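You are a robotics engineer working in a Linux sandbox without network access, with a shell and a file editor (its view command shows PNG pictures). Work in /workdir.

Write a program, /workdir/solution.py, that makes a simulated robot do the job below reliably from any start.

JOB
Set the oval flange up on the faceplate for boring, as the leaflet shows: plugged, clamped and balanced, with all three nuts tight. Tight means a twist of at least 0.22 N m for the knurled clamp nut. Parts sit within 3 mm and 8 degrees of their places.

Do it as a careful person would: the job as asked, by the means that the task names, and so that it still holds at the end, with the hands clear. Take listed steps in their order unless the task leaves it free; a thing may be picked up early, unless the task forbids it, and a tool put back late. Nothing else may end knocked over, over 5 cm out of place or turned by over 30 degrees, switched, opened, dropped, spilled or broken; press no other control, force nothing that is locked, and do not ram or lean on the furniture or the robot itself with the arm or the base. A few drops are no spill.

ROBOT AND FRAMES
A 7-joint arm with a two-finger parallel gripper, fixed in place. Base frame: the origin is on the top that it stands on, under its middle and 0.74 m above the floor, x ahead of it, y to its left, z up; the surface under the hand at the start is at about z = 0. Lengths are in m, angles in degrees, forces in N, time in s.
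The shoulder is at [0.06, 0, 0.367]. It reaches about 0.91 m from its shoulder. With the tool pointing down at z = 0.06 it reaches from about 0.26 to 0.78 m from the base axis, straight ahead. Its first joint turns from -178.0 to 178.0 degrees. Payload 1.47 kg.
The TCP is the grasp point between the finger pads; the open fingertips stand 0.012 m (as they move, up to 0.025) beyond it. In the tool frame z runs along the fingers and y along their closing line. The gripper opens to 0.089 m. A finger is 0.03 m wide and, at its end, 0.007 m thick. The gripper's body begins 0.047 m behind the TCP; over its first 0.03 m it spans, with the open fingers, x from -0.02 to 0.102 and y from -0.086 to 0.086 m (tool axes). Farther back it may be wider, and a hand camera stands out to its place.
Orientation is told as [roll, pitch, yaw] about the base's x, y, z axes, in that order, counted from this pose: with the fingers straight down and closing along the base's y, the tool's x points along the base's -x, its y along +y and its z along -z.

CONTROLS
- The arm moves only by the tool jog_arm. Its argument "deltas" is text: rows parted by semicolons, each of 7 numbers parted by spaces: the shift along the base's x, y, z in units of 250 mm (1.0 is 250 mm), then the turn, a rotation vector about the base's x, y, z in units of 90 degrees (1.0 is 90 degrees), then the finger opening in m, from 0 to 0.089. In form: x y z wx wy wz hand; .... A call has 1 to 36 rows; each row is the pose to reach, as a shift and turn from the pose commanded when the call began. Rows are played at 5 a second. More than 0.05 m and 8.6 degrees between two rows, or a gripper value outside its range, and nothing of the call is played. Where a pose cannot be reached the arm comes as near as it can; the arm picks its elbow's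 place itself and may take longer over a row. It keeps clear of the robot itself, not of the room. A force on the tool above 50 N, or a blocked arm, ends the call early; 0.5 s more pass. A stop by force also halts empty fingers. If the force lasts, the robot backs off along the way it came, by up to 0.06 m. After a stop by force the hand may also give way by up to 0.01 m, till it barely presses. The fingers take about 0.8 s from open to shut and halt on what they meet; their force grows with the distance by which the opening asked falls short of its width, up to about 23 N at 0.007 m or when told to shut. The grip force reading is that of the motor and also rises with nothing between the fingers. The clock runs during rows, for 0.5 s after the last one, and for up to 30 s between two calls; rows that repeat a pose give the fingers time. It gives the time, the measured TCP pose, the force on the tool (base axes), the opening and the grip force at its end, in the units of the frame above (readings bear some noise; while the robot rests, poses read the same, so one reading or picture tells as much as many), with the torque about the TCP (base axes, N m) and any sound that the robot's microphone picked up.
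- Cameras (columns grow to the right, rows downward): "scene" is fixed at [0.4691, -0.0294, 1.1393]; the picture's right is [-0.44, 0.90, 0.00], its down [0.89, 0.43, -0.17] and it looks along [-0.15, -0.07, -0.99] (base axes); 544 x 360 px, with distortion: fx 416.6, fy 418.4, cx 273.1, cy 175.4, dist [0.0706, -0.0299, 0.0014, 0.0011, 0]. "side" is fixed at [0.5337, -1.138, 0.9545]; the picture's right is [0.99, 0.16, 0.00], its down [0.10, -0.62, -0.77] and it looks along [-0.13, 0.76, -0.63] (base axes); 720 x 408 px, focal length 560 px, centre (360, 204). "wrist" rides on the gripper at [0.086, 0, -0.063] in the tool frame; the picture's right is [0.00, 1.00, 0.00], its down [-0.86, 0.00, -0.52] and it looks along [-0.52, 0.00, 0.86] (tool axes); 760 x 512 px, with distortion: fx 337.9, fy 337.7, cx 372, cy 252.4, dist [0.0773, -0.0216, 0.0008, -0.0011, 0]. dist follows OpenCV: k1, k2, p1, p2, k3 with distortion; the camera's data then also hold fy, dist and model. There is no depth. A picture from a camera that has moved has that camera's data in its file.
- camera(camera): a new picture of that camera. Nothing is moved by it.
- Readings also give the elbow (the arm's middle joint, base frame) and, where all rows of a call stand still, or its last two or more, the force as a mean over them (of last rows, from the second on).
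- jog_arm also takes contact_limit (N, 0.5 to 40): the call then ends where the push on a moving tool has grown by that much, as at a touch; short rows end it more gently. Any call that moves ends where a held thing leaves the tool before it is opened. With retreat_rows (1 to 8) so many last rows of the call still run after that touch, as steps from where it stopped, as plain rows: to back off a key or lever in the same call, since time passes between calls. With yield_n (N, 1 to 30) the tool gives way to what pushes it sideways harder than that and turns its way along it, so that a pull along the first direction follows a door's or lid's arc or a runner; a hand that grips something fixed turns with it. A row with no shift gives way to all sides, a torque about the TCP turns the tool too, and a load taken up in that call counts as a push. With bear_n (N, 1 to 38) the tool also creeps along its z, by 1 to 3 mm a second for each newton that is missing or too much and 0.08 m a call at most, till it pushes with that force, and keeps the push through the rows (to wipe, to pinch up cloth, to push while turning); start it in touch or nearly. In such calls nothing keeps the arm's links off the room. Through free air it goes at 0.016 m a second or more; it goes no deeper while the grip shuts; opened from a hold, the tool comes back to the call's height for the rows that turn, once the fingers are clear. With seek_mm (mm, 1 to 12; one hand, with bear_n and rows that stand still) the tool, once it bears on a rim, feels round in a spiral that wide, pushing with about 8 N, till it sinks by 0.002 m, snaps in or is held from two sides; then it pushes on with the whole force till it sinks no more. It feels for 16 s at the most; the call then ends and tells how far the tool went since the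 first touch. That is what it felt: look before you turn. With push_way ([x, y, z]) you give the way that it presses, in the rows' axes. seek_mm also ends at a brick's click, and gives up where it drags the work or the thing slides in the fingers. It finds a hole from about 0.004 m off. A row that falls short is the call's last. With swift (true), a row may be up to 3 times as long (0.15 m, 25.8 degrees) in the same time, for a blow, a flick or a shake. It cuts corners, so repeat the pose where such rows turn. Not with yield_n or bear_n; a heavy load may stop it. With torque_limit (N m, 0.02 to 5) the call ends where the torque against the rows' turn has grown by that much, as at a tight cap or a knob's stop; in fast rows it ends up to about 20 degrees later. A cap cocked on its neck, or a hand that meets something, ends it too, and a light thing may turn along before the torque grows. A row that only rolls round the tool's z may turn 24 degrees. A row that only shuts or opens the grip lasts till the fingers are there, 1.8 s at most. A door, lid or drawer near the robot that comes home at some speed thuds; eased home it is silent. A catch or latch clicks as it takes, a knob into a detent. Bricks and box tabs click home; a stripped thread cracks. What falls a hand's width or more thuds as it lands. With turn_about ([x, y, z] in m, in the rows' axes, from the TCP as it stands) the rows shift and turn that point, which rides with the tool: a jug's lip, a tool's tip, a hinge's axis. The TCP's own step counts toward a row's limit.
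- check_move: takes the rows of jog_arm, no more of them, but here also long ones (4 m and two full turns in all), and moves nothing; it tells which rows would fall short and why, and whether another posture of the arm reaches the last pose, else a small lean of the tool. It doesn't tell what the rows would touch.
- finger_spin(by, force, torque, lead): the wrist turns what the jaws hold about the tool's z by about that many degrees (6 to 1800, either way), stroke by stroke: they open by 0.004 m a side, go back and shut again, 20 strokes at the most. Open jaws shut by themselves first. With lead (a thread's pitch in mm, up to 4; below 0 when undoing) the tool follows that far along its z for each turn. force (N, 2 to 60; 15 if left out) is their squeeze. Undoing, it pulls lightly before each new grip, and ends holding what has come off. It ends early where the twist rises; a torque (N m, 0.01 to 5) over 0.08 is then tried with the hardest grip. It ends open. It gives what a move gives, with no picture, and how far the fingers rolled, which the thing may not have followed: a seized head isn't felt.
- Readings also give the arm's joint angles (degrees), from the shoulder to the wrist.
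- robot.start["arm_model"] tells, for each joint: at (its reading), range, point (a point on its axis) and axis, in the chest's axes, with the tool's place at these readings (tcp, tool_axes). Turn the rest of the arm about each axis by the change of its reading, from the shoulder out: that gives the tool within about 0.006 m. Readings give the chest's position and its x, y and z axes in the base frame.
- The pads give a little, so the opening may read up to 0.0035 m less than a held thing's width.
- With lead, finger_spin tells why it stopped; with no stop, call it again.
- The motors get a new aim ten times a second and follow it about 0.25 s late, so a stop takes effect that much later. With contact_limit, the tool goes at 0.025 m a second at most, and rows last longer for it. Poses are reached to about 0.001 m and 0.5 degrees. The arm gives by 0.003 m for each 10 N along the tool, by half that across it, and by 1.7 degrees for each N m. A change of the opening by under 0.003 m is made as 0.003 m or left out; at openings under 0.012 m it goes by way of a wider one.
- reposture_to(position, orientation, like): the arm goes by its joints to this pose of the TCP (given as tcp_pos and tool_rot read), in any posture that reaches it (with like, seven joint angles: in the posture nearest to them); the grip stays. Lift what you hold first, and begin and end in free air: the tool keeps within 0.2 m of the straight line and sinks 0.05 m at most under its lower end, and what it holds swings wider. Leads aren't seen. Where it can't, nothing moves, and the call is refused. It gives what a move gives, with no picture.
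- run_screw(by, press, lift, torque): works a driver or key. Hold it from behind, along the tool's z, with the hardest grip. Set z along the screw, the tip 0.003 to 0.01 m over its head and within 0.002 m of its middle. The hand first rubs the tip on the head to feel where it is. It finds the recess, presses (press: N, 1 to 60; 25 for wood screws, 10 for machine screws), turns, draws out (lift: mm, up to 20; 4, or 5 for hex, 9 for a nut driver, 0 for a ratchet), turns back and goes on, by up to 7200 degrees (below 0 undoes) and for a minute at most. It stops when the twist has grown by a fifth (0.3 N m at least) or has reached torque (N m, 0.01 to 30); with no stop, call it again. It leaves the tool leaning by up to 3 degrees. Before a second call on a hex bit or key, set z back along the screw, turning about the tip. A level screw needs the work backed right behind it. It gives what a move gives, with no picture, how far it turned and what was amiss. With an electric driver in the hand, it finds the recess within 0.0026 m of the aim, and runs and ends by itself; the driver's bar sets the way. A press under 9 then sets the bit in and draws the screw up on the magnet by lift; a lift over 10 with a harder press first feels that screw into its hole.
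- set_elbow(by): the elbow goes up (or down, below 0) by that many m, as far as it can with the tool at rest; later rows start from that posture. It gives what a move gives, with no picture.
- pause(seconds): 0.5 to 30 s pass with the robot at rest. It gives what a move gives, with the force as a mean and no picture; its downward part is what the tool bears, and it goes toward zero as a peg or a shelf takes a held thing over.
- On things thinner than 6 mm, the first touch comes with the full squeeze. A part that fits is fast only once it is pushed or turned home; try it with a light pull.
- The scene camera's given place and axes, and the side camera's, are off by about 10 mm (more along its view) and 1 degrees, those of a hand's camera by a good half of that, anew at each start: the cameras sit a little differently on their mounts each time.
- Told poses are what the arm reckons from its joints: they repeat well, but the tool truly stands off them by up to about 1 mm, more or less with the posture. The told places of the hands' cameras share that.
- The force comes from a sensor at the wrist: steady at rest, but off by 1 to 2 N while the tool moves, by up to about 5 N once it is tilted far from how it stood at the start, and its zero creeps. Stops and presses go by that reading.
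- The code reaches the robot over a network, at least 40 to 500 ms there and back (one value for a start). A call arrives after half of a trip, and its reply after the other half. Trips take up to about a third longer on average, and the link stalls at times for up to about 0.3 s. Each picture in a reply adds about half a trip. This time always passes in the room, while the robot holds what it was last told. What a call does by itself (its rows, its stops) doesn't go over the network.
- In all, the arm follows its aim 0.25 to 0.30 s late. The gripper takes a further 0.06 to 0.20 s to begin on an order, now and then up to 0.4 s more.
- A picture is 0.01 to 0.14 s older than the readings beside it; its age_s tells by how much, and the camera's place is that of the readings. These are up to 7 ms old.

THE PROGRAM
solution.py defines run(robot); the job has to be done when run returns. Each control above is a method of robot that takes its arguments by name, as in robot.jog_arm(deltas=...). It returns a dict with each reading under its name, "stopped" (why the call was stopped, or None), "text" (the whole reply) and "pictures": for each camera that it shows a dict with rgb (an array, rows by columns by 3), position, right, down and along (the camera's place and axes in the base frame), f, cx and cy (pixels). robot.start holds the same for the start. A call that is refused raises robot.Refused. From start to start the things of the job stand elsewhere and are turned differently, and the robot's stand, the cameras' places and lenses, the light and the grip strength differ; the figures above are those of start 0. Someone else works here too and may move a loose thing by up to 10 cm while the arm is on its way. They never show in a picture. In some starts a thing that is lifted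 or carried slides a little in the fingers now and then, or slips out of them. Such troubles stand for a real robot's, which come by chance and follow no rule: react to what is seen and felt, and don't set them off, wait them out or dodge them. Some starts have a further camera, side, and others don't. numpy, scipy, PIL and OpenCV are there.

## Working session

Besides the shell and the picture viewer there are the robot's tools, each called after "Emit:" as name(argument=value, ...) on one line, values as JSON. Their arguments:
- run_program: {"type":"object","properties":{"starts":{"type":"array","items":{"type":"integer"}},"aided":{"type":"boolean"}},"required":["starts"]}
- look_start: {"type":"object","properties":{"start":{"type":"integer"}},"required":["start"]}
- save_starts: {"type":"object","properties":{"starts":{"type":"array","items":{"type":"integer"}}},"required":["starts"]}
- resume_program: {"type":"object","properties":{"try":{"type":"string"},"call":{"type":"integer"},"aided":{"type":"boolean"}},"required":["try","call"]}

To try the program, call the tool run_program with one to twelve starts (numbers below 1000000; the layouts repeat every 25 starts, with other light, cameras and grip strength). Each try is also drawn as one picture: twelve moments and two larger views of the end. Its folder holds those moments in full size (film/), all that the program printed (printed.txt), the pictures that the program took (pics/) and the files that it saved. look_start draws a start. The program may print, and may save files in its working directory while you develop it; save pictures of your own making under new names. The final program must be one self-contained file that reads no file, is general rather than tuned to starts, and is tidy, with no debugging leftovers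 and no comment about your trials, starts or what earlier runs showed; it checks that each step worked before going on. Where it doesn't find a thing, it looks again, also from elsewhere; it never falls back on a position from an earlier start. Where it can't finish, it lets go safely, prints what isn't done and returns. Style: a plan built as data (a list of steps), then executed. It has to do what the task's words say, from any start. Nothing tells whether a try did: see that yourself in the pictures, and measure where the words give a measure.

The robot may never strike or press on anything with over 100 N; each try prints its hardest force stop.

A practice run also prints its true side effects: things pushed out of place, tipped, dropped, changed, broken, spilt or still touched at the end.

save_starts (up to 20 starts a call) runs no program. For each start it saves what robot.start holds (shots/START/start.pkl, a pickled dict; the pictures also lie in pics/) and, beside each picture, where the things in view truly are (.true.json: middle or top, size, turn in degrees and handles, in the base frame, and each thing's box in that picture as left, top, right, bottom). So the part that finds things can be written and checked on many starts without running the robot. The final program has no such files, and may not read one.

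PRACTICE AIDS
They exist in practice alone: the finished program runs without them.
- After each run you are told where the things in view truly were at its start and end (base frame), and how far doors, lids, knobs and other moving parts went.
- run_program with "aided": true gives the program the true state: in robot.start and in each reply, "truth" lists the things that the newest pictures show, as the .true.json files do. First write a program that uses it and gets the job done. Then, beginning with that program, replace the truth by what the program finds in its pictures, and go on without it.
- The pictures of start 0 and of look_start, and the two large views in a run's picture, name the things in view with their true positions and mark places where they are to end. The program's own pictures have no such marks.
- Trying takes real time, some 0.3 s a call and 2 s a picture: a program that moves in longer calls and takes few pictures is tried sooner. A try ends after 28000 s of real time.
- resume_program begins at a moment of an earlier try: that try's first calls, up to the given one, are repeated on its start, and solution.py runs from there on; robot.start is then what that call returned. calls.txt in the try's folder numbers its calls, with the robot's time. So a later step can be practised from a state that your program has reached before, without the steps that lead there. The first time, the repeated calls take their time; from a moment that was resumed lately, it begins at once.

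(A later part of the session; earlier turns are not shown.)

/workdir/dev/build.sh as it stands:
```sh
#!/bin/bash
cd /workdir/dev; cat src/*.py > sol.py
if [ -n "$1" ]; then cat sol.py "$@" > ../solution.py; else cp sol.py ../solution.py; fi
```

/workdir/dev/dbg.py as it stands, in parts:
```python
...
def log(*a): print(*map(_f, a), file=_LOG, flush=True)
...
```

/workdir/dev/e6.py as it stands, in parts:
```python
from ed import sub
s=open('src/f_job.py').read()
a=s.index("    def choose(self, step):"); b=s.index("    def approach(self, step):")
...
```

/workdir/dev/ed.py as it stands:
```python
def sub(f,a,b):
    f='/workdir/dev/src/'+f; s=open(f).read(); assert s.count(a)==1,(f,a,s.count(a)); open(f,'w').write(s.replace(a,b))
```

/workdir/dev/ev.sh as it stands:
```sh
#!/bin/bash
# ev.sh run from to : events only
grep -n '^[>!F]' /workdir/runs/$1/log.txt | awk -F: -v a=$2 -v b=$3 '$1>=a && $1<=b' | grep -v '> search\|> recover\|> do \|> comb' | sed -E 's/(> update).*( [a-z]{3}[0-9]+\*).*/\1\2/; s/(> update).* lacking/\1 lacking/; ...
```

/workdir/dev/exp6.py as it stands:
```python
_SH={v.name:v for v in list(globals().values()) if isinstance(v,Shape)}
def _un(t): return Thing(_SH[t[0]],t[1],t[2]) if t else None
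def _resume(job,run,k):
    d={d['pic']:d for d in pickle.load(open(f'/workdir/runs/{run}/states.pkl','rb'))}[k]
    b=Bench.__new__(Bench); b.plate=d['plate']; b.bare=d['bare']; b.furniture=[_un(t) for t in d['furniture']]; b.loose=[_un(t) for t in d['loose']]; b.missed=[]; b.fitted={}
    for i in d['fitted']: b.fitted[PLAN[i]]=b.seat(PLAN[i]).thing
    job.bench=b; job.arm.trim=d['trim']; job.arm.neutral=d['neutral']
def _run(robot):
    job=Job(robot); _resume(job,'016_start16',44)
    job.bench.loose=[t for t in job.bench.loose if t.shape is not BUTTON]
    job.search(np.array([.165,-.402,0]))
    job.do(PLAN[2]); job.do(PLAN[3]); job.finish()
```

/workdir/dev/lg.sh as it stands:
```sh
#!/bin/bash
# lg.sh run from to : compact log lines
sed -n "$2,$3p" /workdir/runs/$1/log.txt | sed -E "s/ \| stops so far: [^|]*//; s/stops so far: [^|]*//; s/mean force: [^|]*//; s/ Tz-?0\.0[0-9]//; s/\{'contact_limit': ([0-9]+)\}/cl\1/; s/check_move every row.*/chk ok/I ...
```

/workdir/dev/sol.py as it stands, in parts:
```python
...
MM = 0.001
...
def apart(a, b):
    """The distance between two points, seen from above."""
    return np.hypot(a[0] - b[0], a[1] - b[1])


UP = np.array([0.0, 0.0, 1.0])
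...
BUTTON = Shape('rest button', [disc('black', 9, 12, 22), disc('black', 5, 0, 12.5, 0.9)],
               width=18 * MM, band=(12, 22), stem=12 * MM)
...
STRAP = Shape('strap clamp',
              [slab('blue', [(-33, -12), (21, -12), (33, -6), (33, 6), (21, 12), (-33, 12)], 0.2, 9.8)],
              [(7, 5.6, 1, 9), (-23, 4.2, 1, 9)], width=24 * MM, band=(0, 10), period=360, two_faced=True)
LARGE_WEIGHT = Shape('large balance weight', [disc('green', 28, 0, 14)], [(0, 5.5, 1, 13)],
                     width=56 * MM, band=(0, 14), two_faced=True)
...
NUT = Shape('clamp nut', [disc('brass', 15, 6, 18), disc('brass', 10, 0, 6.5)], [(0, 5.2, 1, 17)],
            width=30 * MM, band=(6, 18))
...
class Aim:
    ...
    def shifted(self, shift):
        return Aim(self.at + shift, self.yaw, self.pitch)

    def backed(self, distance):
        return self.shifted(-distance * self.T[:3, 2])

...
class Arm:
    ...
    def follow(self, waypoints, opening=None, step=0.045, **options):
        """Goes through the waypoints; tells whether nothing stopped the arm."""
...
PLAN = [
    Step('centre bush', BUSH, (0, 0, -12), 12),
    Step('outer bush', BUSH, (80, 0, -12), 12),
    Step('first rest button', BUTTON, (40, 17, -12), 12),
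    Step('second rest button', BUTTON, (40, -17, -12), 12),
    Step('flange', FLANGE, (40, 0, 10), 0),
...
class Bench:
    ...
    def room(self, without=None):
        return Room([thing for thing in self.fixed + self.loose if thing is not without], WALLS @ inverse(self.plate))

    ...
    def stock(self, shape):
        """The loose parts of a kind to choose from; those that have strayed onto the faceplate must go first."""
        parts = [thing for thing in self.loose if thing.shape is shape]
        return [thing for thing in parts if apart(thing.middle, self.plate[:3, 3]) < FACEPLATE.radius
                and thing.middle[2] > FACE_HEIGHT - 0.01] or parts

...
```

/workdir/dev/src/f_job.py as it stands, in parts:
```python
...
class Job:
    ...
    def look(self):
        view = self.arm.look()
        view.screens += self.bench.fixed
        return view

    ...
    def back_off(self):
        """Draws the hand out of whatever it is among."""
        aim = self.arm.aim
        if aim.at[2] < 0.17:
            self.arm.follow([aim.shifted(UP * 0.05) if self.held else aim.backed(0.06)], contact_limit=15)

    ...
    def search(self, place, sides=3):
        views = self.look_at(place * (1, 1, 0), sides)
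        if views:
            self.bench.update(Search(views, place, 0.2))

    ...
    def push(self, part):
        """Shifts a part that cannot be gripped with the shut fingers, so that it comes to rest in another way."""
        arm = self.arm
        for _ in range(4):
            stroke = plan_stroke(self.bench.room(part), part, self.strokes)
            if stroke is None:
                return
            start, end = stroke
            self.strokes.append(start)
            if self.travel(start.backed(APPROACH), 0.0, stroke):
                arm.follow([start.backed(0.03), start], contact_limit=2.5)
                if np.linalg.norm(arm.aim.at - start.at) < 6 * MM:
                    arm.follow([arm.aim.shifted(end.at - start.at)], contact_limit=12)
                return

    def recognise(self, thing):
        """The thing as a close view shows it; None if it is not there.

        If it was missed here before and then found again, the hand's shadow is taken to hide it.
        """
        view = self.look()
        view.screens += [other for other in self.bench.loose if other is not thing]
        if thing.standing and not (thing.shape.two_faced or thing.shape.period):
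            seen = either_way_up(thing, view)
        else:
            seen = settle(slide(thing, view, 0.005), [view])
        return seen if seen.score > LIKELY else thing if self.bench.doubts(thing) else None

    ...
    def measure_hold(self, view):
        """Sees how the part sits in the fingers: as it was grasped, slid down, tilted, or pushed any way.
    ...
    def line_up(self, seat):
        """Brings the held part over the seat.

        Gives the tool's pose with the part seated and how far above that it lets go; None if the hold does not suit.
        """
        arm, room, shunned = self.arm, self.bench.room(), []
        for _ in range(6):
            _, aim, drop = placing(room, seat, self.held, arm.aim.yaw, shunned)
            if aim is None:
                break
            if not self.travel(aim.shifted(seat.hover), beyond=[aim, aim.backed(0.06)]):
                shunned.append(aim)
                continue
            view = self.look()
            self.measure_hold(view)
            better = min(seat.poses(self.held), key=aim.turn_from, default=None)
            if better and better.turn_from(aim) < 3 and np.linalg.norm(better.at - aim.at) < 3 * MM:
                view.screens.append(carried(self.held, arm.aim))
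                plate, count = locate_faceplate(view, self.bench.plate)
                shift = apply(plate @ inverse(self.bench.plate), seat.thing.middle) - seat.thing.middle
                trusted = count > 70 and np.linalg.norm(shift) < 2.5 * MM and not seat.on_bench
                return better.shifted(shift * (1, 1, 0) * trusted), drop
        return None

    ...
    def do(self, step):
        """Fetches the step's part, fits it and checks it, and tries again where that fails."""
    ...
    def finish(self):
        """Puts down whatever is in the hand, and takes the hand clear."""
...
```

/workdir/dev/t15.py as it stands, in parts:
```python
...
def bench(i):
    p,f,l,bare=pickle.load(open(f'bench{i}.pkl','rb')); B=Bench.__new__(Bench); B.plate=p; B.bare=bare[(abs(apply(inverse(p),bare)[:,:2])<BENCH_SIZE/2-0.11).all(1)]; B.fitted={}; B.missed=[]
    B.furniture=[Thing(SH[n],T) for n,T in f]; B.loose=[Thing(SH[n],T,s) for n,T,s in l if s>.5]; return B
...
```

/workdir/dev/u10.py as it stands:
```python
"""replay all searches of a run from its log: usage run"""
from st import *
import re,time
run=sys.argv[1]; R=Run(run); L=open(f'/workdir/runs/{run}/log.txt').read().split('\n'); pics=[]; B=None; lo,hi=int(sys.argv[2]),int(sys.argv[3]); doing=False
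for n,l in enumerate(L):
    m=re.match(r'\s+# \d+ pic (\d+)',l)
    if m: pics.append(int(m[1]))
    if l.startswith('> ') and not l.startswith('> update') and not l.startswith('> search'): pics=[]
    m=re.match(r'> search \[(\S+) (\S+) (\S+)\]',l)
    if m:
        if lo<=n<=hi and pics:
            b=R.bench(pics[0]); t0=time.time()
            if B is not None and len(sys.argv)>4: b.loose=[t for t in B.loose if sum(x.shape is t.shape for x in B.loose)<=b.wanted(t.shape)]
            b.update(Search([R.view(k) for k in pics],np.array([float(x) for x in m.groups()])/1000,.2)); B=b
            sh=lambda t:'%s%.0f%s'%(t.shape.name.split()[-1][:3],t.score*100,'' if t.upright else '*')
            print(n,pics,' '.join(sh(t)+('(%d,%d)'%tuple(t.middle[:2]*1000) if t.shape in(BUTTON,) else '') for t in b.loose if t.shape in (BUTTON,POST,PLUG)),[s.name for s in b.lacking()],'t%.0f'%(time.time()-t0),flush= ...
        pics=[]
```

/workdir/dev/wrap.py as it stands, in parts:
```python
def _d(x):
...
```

```bash
cd /workdir/dev; ./ev.sh 018_start16 1 260 200 | grep -v 'measure_hold\|> inspect' | head -40
```

```text
11:> update but63*
13:> choose first rest button = Grasp(14.0 button([165.7 -402.4 8.9] z[-0.96, 0.28, -0.01] y-5 s0.63) Aim([145.1 -396.2 28.0] y-17 tw61 p-10.0) o30) 
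19:> recognise button([165.7 -402.4 8.9] z[-0.96, 0.28, -0.01] y-5 s0.63) = button([165.8 -403.0 8.8] z[-0.94, 0.34, 0.01] y154 s0.71) 
23:> fetch first rest button button([-17.9 0 22.5] z[0.99, 0, -0.17] y0) 
24:> line_up seat 
25:> line_up seatB 
30:> line_up seatB = Aim([67.6 -455.8 28.1] y28 tw117 p-9.8) 0.0mm 
32:> lower Aim([67.6 -455.8 28.1] y28 tw117 p-9.8) 0.0mm 4 = -0.2mm 
44:> update but68*
46:> put_down cpu17
47:> choose first rest button = Grasp(11.1 button([86.5 -446.5 9.0] z[-0.87, -0.48, -0.02] y29 s0.68) Aim([70.4 -455.5 29.6] y29 tw118 p-38.0) o30) cpu4
53:> recognise button([86.5 -446.5 9.0] z[-0.87, -0.48, -0.02] y29 s0.68) = button([86.2 -446.3 8.8] z[-0.88, -0.47, -0.02] y26 s0.92) 
57:> fetch first rest button button([-1.8 0 27.6] z[0.8, 0, -0.6] y0) cpu4
58:> line_up seat 
84:> line_up seatB cpu2
94:> line_up seatB = Aim([70.7 -454.9 30.4] y29 tw117 p-37.2) 0.0mm 
96:> lower Aim([70.7 -454.9 30.4] y29 tw117 p-37.2) 0.0mm 4 = 0.2mm 
108:> update but46*
110:> put_down cpu17
121:> update but86*
123:> choose first rest button = Grasp(11.4 button([86.7 -447.1 8.9] z[-0.88, -0.47, -0.02] y26 s0.86) Aim([70.5 -455.8 29.5] y28 tw117 p-38.0) o30) cpu4
129:> recognise button([86.7 -447.1 8.9] z[-0.88, -0.47, -0.02] y26 s0.86) = button([86.3 -447.2 8.6] z[-0.89, -0.46, -0.02] y24 s0.92) 
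133:> fetch first rest button button([-1.8 0 27.6] z[0.8, 0, -0.6] y-0) cpu4
134:> line_up seat 
140:> line_up seatB = Aim([66.2 -441.5 29.8] y168 tw258 p53.1) 0.0mm 
142:> lower Aim([66.2 -441.5 29.8] y168 tw258 p53.1) 0.0mm 4 = -0.3mm 
155:> update but46*
157:> put_down cpu10
168:> update lacking ['rest button'] cpu9
170:> choose first rest button = Grasp(3.2 button([88.5 -445.4 10.9] z[0, 0, 1.0] y-0 s0.81) Aim([88.5 -445.4 38.4] y90 tw176 p0.0) o30) 
175:> recognise button([88.5 -445.4 10.9] z[0, 0, 1.0] y-0 s0.81) = button([88.4 -445.5 10.8] z[0, 0, 1.0] y-0 s0.81) 
179:> fetch first rest button button([0 0 27.5] z[0, 0, -1.0] y-90) 
184:> line_up seat = Aim([292.8 -441.0 72.8] y165 tw227 p0.1) 0.0mm 
186:> lower Aim([292.8 -441.0 72.8] y165 tw227 p0.1) 0.0mm 6 = 9.5mm 
188:> lower Aim([292.8 -441.0 72.8] y165 tw227 p0.1) 0.0mm 14 = -2.0mm 
193:> check first rest button = True 
201:> update lacking ['rest button'] cpu4
210:> update lacking [] 
213:> choose second rest button = Grasp(6.4 button([240.0 11.8 10.8] z[0, 0, 1.0] y0 s0.74) Aim([243.7 11.8 38.0] y180 tw176 p-10.0) o30) cpu5
218:> recognise button([240.0 11.8 10.8] z[0, 0, 1.0] y0 s0.74) = button([239.6 11.8 10.6] z[0, 0, 1.0] y0 s0.76) 
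```

```bash
cd /workdir/dev; ./lg.sh 018_start16 53 96 190 | grep -v 'chk ok'; ./lg.sh 018_start16 134 146 190 | grep -v 'chk ok'; ./lg.sh 018_start16 180 193 190 | grep -v 'chk ok'
```

```text
> recognise button([86.5 -446.5 9.0] z[-0.87, -0.48, -0.02] y29 s0.68) = button([86.2 -446.3 8.8] z[-0.88, -0.47, -0.02] y26 s0.92) 
 # 39 jog 3 cl5 t515 [69.7 -454.0 29.8] F [-0.8 0.1 -0.4] w29.9 q -65 58 -43 102 64 81 10 
 # 40 jog 2 t517 [69.7 -454.3 30.0] F [-0.4 -0.1 -0.1] w17.7 q -66 59 -43 101 64 82 10 
 # 41 jog 7 t519 [24.3 -478.6 99.3] F [-0.6 0.3 -0.6] w17.7 q -70 55 -46 95 58 90 13 
> fetch first rest button = None button([-1.8 0.0 27.6] z[0.8, 0.0, -0.6] y0 s0.00) cpu4
> line_up seat = None 
 # 43 jog 24 t526 [59.0 -447.5 84.4] F [-0.2 0.5 0.0] w17.7 q -58 27 -32 134 70 28 -114 
 # 44 jog 10 t528 [65.8 -440.3 80.9] F [0.4 0.6 -0.3] w17.7 q -86 38 -26 124 78 72 -160 
 # 45 pic 10
> measure_hold = None button([-2.3 -0.1 30.5] z[0.71, -0.0, -0.7] y0 s0.92) 
 # 47 jog 5 t531 [66.7 -447.2 86.7] F [0.2 0.5 -0.2] w17.7 q -82 39 -28 117 65 71 -157 
 # 48 pic 11
> measure_hold = None button([-4.9 0.0 30.9] z[0.8, 0.0, -0.59] y0 s0.88) 
 # 50 jog 5 t534 [65.6 -440.4 85.4] F [0.6 0.5 -0.2] w17.7 q -86 38 -26 124 77 72 -159 
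 # 51 pic 12
> measure_hold = None button([-2.3 0.1 30.5] z[0.71, -0.0, -0.7] y0 s0.92) 
 # 53 jog 5 t537 [66.4 -447.1 86.4] F [0.0 0.4 -0.4] w17.7 q -82 39 -27 116 65 71 -157 
 # 54 pic 13
> measure_hold = None button([-4.7 0.2 30.6] z[0.8, 0.0, -0.59] y-0 s0.88) 
 # 56 jog 5 t540 [65.7 -439.9 85.0] F [0.4 0.4 -0.1] w17.7 q -87 38 -25 124 77 72 -159 
 # 57 pic 14
> measure_hold = None button([-2.3 0.3 30.4] z[0.71, 0.0, -0.7] y0 s0.92) 
 # 59 jog 5 t543 [67.5 -445.7 86.8] F [0.1 0.4 -0.5] w17.7 q -82 39 -27 117 64 71 -157 
 # 60 pic 15
> measure_hold = None button([-5.3 0.1 31.3] z[0.8, 0.0, -0.59] y0 s0.89) 
> line_up seatB = None cpu2
 # 62 jog 20 t550 [67.4 -454.0 84.4] F [-1.3 0.3 -0.3] w17.7 q -44 46 -51 114 47 61 -12 
 # 63 jog 8 t552 [66.3 -456.8 83.5] F [-0.5 0.3 -0.5] w17.7 q -63 51 -45 105 60 82 12 
 # 64 pic 16
> measure_hold = None button([-1.0 0.5 28.7] z[0.8, 0.01, -0.6] y0 s0.64) 
 # 66 jog 3 t555 [71.8 -454.1 83.2] F [-0.7 0.2 -0.7] w17.7 q -62 51 -46 105 60 83 12 
 # 67 pic 17
> measure_hold = None button([-1.7 0.3 28.1] z[0.8, 0.0, -0.6] y0 s0.67) 
> line_up seatB = Aim([70.7 -454.9 30.4] y29 tw117 p-37.2) 0.0mm 
 # 68 jog 4 cl4 t559 [70.3 -454.6 30.6] F [-0.5 0.6 0.9] w17.7 q -65 58 -42 103 64 80 9 | stopped in row 4: touch
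> lower Aim([70.7 -454.9 30.4] y29 tw117 p-37.2) 0.0mm 4 = 0.2mm 
> line_up seat = None 
 # 99 jog 24 t650 [58.3 -447.5 84.3] F [-0.3 0.2 0.3] w17.7 q -55 28 -36 134 72 30 -115 
 # 100 jog 10 t652 [65.5 -440.8 81.4] F [0.2 0.4 0.2] w17.7 q -84 39 -28 123 79 74 -160 
 # 101 pic 25
> measure_hold = None button([-2.5 0.2 28.1] z[0.8, 0.0, -0.6] y-0 s0.83) 
> line_up seatB = Aim([66.2 -441.5 29.8] y168 tw258 p53.1) 0.0mm 
 # 102 jog 4 cl4 t657 [67.1 -440.5 29.5] F [0.4 0.0 1.0] w17.7 q -86 48 -25 120 83 72 -164 | stopped in row 4: touch
> lower Aim([66.2 -441.5 29.8] y168 tw258 p53.1) 0.0mm 4 = -0.3mm 
 # 103 jog 2 t658 [67.1 -440.4 29.5] F [0.3 0.2 0.2] w23.5 q -86 48 -25 120 83 72 -164 
 # 104 jog 3 cl15 t661 [20.0 -431.0 66.0] F [0.2 0.1 0.3] w23.5 q -89 44 -30 120 76 77 -163 
 # 106 jog 26 t668 [70.9 -441.8 140.7] F [-1.1 0.0 0.7] w0.0 q -19 36 -68 132 51 43 2 
 # 133 jog 13 t734 [292.1 -439.9 96.7] F [-0.7 0.3 0.0] w18.0 q -21 37 -41 120 40 38 -74 
 # 134 pic 33
> measure_hold = None button([-0.1 -0.0 27.8] z[0.0, 0.0, -1.0] y-90 s0.64) 
> line_up seat = Aim([292.8 -441.0 72.8] y165 tw227 p0.1) 0.0mm 
 # 135 jog 3 cl6 t737 [292.5 -440.5 82.3] F [-0.7 0.2 -0.1] w18.0 q -23 39 -39 119 42 36 -76 | stopped in row 2: touch
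> lower Aim([292.8 -441.0 72.8] y165 tw227 p0.1) 0.0mm 6 = 9.5mm 
 # 136 jog 3 cl14 t739 [292.6 -440.4 72.2] F [-2.9 3.6 5.7] w18.0 q -23 40 -38 119 42 36 -76 
> lower Aim([292.8 -441.0 72.8] y165 tw227 p0.1) 0.0mm 14 = -2.0mm 
 # 137 jog 2 t741 [292.5 -440.3 72.1] F [-0.6 -0.2 0.4] w23.5 q -23 40 -38 119 42 36 -76 
 # 138 jog 3 cl15 t744 [293.0 -441.0 130.6] F [-1.0 0.0 0.1] w23.5 q -19 33 -45 120 35 41 -71 
 # 139 pic 34
> inspect 1 off [0.3 -0.1 -0.3] tilt0 s0.72
> check first rest button = True 
```

```bash
cd /workdir/dev; python - <<'E'
from ed import sub
sub('f_job.py','''        arm, room, shunned = self.arm, self.bench.room(), []
        for _ in range(6):
''','''        arm, room, shunned, looks = self.arm, self.bench.room(), [], 0
        for _ in range(8):
''')
sub('f_job.py','''            view = self.look()
            self.measure_hold(view)
            better =''','''            view, looks = self.look(), looks + 1
            if looks < 4:
                self.measure_hold(view)
            better =''')
E
python - <<'E'
s=open('/workdir/dev/exp6.py').read()
s=s[:s.index('    job.do(PLAN[2])')]+'''    for shape,n in ((BUTTON,3),(STRAP,1),(NUT,1),(LARGE_WEIGHT,1)):
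        for _ in range(n):
            t=job.bench.stock(shape)[0]; job.push(t); job.back_off(); job.search(t.middle,2)
            log('> RESULT',_d(t),'->',_d(min(job.bench.stock(shape),key=lambda o:apart(o.middle,t.middle))))
    job.finish()
_ps=plan_stroke
def plan_stroke(*a):
    r=_ps(*a); log('> stroke',_d(r)); return r
'''
open('/workdir/dev/exp7.py','w').write(s)
E
./build.sh dbg.py wrap.py exp7.py
```

```text
(no output)
```

Emit:
resume_program(try="016_start16", call=154)

```text
start 16: the program ran to its end; ended at 642 s after 75 calls; force stops 0; side effects: none; picture: runs/019_start16/film.png
truly, at the start (base frame, m): oval flange middle [0.388, -0.141, 0.014], turned -138.0 degrees; locating bush middle [0.367, -0.241, 0.011], turned -22.0 degrees; rest button middle [0.097, -0.329, 0.011], turned 138.0 degrees; red locating plug middle [0.359, -0.301, 0.021], turned 14.0 degrees; heel post middle [0.222, -0.243, 0.021], turned 86.0 degrees; blue strap clamp middle [0.312, 0.027, 0.005], turned -21.0 degrees; locating bush middle [0.189, -0.292, 0.011], turned 64.0 degrees; rest button middle [0.239, 0.012, 0.011], turned 50.0 degrees; red locating plug middle [0.503, -0.137, 0.021], turned 19.0 degrees; heel post middle [0.402, -0.385, 0.021], turned -72.0 degrees; blue strap clamp middle [0.387, -0.005, 0.005], turned 154.0 degrees; large balance weight middle [0.046, -0.602, 0.007], turned 156.0 degrees; small balance weight middle [0.366, -0.568, 0.007], turned -75.0 degrees; thick clamp washer middle [0.169, -0.62, 0.023], turned -94.0 degrees; thick clamp washer middle [0.166, -0.667, 0.023], turned -94.0 degrees; thick clamp washer middle [0.163, -0.715, 0.023], turned -94.0 degrees
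truly, at the end (base frame, m): oval flange middle [0.388, -0.141, 0.014], turned -138.0 degrees; locating bush middle [0.275, -0.4, 0.045], turned -27.0 degrees; rest button middle [0.168, -0.403, 0.008], turned 67.0 degrees; red locating plug middle [0.359, -0.301, 0.021], turned 14.0 degrees; heel post middle [0.222, -0.243, 0.021], turned 86.0 degrees; blue strap clamp middle [0.312, 0.027, 0.005], turned -21.0 degrees; locating bush middle [0.275, -0.48, 0.045], turned 60.0 degrees; rest button middle [0.239, 0.012, 0.011], turned 50.0 degrees; red locating plug middle [0.503, -0.137, 0.021], turned 19.0 degrees; heel post middle [0.402, -0.385, 0.021], turned -72.0 degrees; blue strap clamp middle [0.388, -0.005, 0.005], turned 154.0 degrees; large balance weight middle [0.046, -0.602, 0.007], turned 156.0 degrees; small balance weight middle [0.366, -0.568, 0.007], turned -75.0 degrees; thick clamp washer middle [0.169, -0.62, 0.023], turned -94.0 degrees; thick clamp washer middle [0.166, -0.667, 0.023], turned -94.0 degrees; thick clamp washer middle [0.163, -0.715, 0.023], turned -94.0 degrees
```

```bash
cd /workdir/dev; r=$(ls -d ../runs/*_start16 | tail -1); r=${r##*/}; ./lg.sh $r 1 260 200 | grep 'RESULT\|stroke\|cl2\|cl12\|^!'
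```

```text
> stroke Aim([146.3 -400.1 39.2] y180 tw258 p0.0) Aim([116.3 -400.1 39.2] y180 tw262 p0.0)
 # 14 jog 2 cl12 t447 [118.0 -399.3 42.2] F [-0.5 0.0 -0.2] w0.0 q -48 31 -27 138 44 19 -115 
> RESULT button([165.7 -402.3 8.9] z[-0.96, 0.28, -0.0] y-16 s0.63) -> button([164.3 -401.5 9.0] z[-0.96, 0.29, -0.01] y-13 s0.63)
> stroke Aim([145.7 -394.8 39.2] y160 tw238 p0.0) Aim([117.5 -384.6 39.2] y160 tw242 p0.0)
 # 26 jog 2 cl12 t488 [117.5 -383.2 42.0] F [-0.8 0.2 0.1] w0.0 q -43 31 -31 140 51 20 -99 
> RESULT button([164.3 -401.5 9.0] z[-0.96, 0.29, -0.01] y-13 s0.63) -> button([169.3 -403.3 8.1] z[-0.91, 0.29, 0.31] y163 s0.54)
> stroke None
> RESULT button([169.3 -403.3 8.1] z[-0.91, 0.29, 0.31] y163 s0.54) -> button([169.3 -403.6 8.1] z[-0.9, 0.29, 0.32] y163 s0.63)
> stroke Aim([405.7 12.5 31.0] y180 tw178 p0.0) Aim([435.7 12.5 31.0] y180 tw178 p0.0)
 # 44 jog 2 cl12 t559 [435.2 12.3 34.2] F [-1.1 0.1 0.3] w0.0 q 55 38 -42 140 68 26 -48 
> RESULT clamp([387.6 -5.5 4.9] z[-0.0, -0.0, 1.0] y64 s0.90) -> clamp([388.6 -4.8 4.9] z[-0.0, -0.0, 1.0] y64 s0.94)
> stroke Aim([347.1 -657.0 43.7] y120 tw186 p25.0) Aim([332.1 -631.0 43.7] y120 tw187 p25.0)
 # 55 jog 2 cl12 t591 [331.1 -627.6 46.2] F [0.2 0.4 0.6] w0.0 q -37 64 -35 87 77 26 -56 
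> RESULT nut([351.4 -664.9 9.4] z[0.0, 0.0, 1.0] y-0 s0.91) -> nut([351.9 -666.0 9.4] z[0.0, 0.0, 1.0] y-0 s0.94)
> stroke Aim([51.4 -577.0 35.7] y80 tw171 p0.0) Aim([56.7 -547.5 35.7] y80 tw170 p0.0)
 # 67 jog 2 cl12 t622 [56.2 -546.7 38.7] F [-0.9 0.1 0.3] w0.0 q -45 61 -52 103 64 50 -28 
> RESULT weight([46.7 -602.5 7.5] z[-0.0, -0.0, 1.0] y-0 s0.97) -> weight([46.7 -602.5 7.7] z[-0.0, -0.0, 1.0] y0 s0.96)
```

```bash
cd /workdir/dev; ./lg.sh 019_start16 1 260 200 | grep -B1 'cl12'; grep -n 'stopped in row' ../runs/019_start16/log.txt | head -1 | cut -c1-400
```

```text
 # 13 jog 4 {'contact_limit': 2.5} t445 [147.9 -399.7 42.1] F [-0.6 -0.1 0.7] w0.0 q -44 32 -27 137 44 20 -110 | stopped in row 4: touch
 # 14 jog 2 cl12 t447 [118.0 -399.3 42.2] F [-0.5 0.0 -0.2] w0.0 q -48 31 -27 138 44 19 -115 
--
 # 25 jog 4 {'contact_limit': 2.5} t486 [146.1 -394.1 42.1] F [-0.7 0.3 0.9] w0.0 q -39 32 -31 137 50 21 -94 | stopped in row 4: touch
 # 26 jog 2 cl12 t488 [117.5 -383.2 42.0] F [-0.8 0.2 0.1] w0.0 q -43 31 -31 140 51 20 -99 
--
 # 43 jog 4 {'contact_limit': 2.5} t557 [406.0 12.6 34.5] F [-0.9 0.3 1.1] w0.0 q 57 35 -42 145 72 23 -51 | stopped in row 4: touch
 # 44 jog 2 cl12 t559 [435.2 12.3 34.2] F [-1.1 0.1 0.3] w0.0 q 55 38 -42 140 68 26 -48 
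--
 # 54 jog 4 {'contact_limit': 2.5} t589 [345.4 -654.5 46.5] F [-0.2 0.7 0.8] w0.0 q -39 69 -37 79 73 30 -50 | stopped in row 4: touch
 # 55 jog 2 cl12 t591 [331.1 -627.6 46.2] F [0.2 0.4 0.6] w0.0 q -37 64 -35 87 77 26 -56 
--
 # 66 jog 4 {'contact_limit': 2.5} t620 [51.0 -576.6 38.7] F [-0.9 0.3 0.9] w0.0 q -48 65 -52 96 62 53 -26 | stopped in row 4: touch
 # 67 jog 2 cl12 t622 [56.2 -546.7 38.7] F [-0.9 0.1 0.3] w0.0 q -45 61 -52 103 64 50 -28 
16:  # 13 jog 4 {'contact_limit': 2.5} t445 [147.9 -399.7 42.1] F [-0.6 -0.1 0.7] w0.0 q -44 32 -27 137 44 20 -110 Tz0.01 joints allow a turn about the tool's z of: [300.0, -150.0] | stopped in row 4: the force on the tool changed by as much as was asked; the commanded pose now lies on the row's line, as far along as the tool got
```

```bash
cd /workdir/dev; python - <<'E'
from ed import sub
sub('f_job.py','''                arm.follow([start.backed(0.03), start], contact_limit=2.5)
                if np.linalg.norm(arm.aim.at - start.at) < 6 * MM:
                    arm.follow([arm.aim.shifted(end.at - start.at)], contact_limit=12)
''','''                touched = not arm.follow([start.backed(0.03), start], contact_limit=2.5)
                pressed = arm.aim.shifted(-1.5 * MM * UP * touched)
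                if np.linalg.norm(arm.aim.at - start.at) < 6 * MM:
                    arm.follow([pressed, pressed.shifted(end.at - start.at)], contact_limit=14)
''')
E
./build.sh dbg.py wrap.py exp7.py
```

```text
(no output)
```

Emit:
resume_program(try="016_start16", call=154)

```text
start 16: the program ran to its end; ended at 647 s after 79 calls; force stops 0; side effects: none; picture: runs/020_start16/film.png
truly, at the start (base frame, m): oval flange middle [0.388, -0.141, 0.014], turned -138.0 degrees; locating bush middle [0.367, -0.241, 0.011], turned -22.0 degrees; rest button middle [0.097, -0.329, 0.011], turned 138.0 degrees; red locating plug middle [0.359, -0.301, 0.021], turned 14.0 degrees; heel post middle [0.222, -0.243, 0.021], turned 86.0 degrees; blue strap clamp middle [0.312, 0.027, 0.005], turned -21.0 degrees; locating bush middle [0.189, -0.292, 0.011], turned 64.0 degrees; rest button middle [0.239, 0.012, 0.011], turned 50.0 degrees; red locating plug middle [0.503, -0.137, 0.021], turned 19.0 degrees; heel post middle [0.402, -0.385, 0.021], turned -72.0 degrees; blue strap clamp middle [0.387, -0.005, 0.005], turned 154.0 degrees; large balance weight middle [0.046, -0.602, 0.007], turned 156.0 degrees; small balance weight middle [0.366, -0.568, 0.007], turned -75.0 degrees; thick clamp washer middle [0.169, -0.62, 0.023], turned -94.0 degrees; thick clamp washer middle [0.166, -0.667, 0.023], turned -94.0 degrees; thick clamp washer middle [0.163, -0.715, 0.023], turned -94.0 degrees
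truly, at the end (base frame, m): oval flange middle [0.388, -0.141, 0.014], turned -138.0 degrees; locating bush middle [0.275, -0.4, 0.045], turned -27.0 degrees; rest button middle [0.118, -0.389, 0.011], turned 98.0 degrees; red locating plug middle [0.359, -0.301, 0.021], turned 14.0 degrees; heel post middle [0.222, -0.243, 0.021], turned 86.0 degrees; blue strap clamp middle [0.312, 0.027, 0.005], turned -21.0 degrees; locating bush middle [0.275, -0.48, 0.045], turned 60.0 degrees; rest button middle [0.239, 0.012, 0.011], turned 50.0 degrees; red locating plug middle [0.503, -0.137, 0.021], turned 19.0 degrees; heel post middle [0.402, -0.385, 0.021], turned -72.0 degrees; blue strap clamp middle [0.416, -0.005, 0.005], turned 154.0 degrees; large balance weight middle [0.051, -0.576, 0.007], turned 157.0 degrees; small balance weight middle [0.366, -0.568, 0.007], turned -75.0 degrees; thick clamp washer middle [0.169, -0.62, 0.023], turned -94.0 degrees; thick clamp washer middle [0.166, -0.667, 0.023], turned -94.0 degrees; thick clamp washer middle [0.163, -0.715, 0.023], turned -94.0 degrees
```

```bash
cd /workdir/dev; r=$(ls -d ../runs/*_start16 | tail -1); r=${r##*/}; ./lg.sh $r 1 260 200 | grep 'RESULT\|stroke\|cl14\|^!'
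```

```text
> stroke Aim([146.1 -400.1 39.2] y180 tw258 p0.0) Aim([116.1 -400.1 39.2] y180 tw262 p0.0)
 # 14 jog 3 cl14 t443 [116.5 -399.2 40.7] F [-0.6 0.0 0.1] w0.0 q -48 31 -27 138 44 19 -115 
> RESULT button([165.7 -402.4 8.9] z[-0.96, 0.28, -0.0] y-16 s0.64) -> button([146.1 -397.2 11.0] z[-0.0, 0.0, -1.0] y180 s0.82)
> stroke Aim([144.4 -397.4 43.3] y90 tw168 p0.0) Aim([114.4 -397.4 43.3] y90 tw172 p0.0)
 # 26 jog 3 cl14 t488 [140.4 -397.8 46.7] F [-0.1 0.7 2.9] w0.0 q -31 36 -40 136 57 27 -30 | stopped in row 2: touch
> RESULT button([146.1 -397.2 11.0] z[-0.0, 0.0, -1.0] y180 s0.82) -> button([144.8 -398.7 11.2] z[-0.0, -0.0, -1.0] y180 s0.77)
> stroke Aim([143.3 -397.9 43.4] y70 tw148 p0.0) Aim([115.1 -387.6 43.4] y70 tw152 p0.0)
 # 37 jog 3 cl14 t526 [115.8 -388.3 46.6] F [-1.3 0.1 5.3] w0.0 q -33 34 -40 139 59 25 -15 
> RESULT button([144.8 -398.7 11.2] z[-0.0, -0.0, -1.0] y180 s0.77) -> button([119.1 -390.1 11.0] z[0.0, 0.0, -1.0] y-180 s0.76)
> stroke Aim([405.7 12.5 31.0] y180 tw178 p0.0) Aim([435.7 12.5 31.0] y180 tw178 p0.0)
 # 48 jog 3 cl14 t570 [436.1 12.8 34.4] F [-1.1 0.4 6.1] w0.0 q 56 38 -44 140 69 28 -48 
> RESULT clamp([387.6 -5.5 4.9] z[-0.0, -0.0, 1.0] y64 s0.90) -> clamp([417.0 -5.4 4.9] z[-0.0, 0.0, 1.0] y64 s0.94)
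> stroke Aim([347.1 -657.0 43.7] y120 tw186 p25.0) Aim([332.1 -631.0 43.7] y120 tw187 p25.0)
 # 59 jog 3 cl14 t600 [331.5 -628.4 45.2] F [0.0 0.4 0.6] w0.0 q -37 64 -34 87 76 26 -56 
> RESULT nut([351.4 -664.9 9.4] z[0.0, 0.0, 1.0] y-0 s0.91) -> nut([352.4 -666.8 9.4] z[0.0, 0.0, 1.0] y-0 s0.94)
> stroke Aim([51.5 -576.9 35.7] y80 tw171 p0.0) Aim([56.7 -547.4 35.7] y80 tw170 p0.0)
 # 71 jog 3 cl14 t630 [56.4 -548.0 38.4] F [-1.4 -1.6 3.0] w0.0 q -44 62 -52 103 64 50 -28 
> RESULT weight([46.7 -602.4 7.5] z[-0.0, -0.0, 1.0] y-0 s0.97) -> weight([51.6 -576.8 7.4] z[-0.0, -0.0, 1.0] y0 s0.95)
```

```bash
cd /workdir; ls dev dev/src; wc -l dev/src/*.py
```

```text
dev:
a1.py
a2.py
a3.py
a4.py
a5.py
a6.py
base.py
bench0.pkl
bench1.pkl
bench10.pkl
bench11.pkl
bench2.pkl
bench3.pkl
bench4.pkl
bench5.pkl
bench6.pkl
bench7.pkl
bench8.pkl
bench9.pkl
black.npy
build.sh
cal0.pkl
cal0.py
cal1.pkl
cal1.py
cals.pkl
col.py
cols.pkl
dbg.py
drop.py
e1.py
e2.py
e3.py
e4.py
e5.py
e6.py
ed.py
ev.sh
exp2.py
exp3.py
exp4.py
exp5.py
exp6.py
exp7.py
exp_survey.py
geo.py
lg.sh
o1.txt
o2.txt
plates.pkl
prof.py
rv.py
sol.py
sol_015.py
sol_016.py
spots.pkl
src
src_014
st.py
sv.py
t1.py
t10.py
t11.py
t12.py
t13.py
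t14.py
t15.py
t16.py
t17.py
t18.py
t19.py
t2.py
t20.py
t21.py
t22.py
t23.py
t24.py
t25.py
t26.py
t27.py
t28.py
t29.py
t3.py
t4.py
t5.py
t6.py
t7.py
t8.py
t9.py
tr.py
u1.py
u10.py
u2.py
u3.py
u4.py
u5.py
u6.py
u7.py
u8.py
u9.py
wrap.py

dev/src:
a_shapes.py
b_view.py
b_xsearch.py
c_hand.py
c_room.py
d_arm.py
e_job.py
f_job.py
  302 dev/src/a_shapes.py
  356 dev/src/b_view.py
  184 dev/src/b_xsearch.py
  137 dev/src/c_hand.py
  329 dev/src/c_room.py
  122 dev/src/d_arm.py
  162 dev/src/e_job.py
  446 dev/src/f_job.py
 2038 total
```

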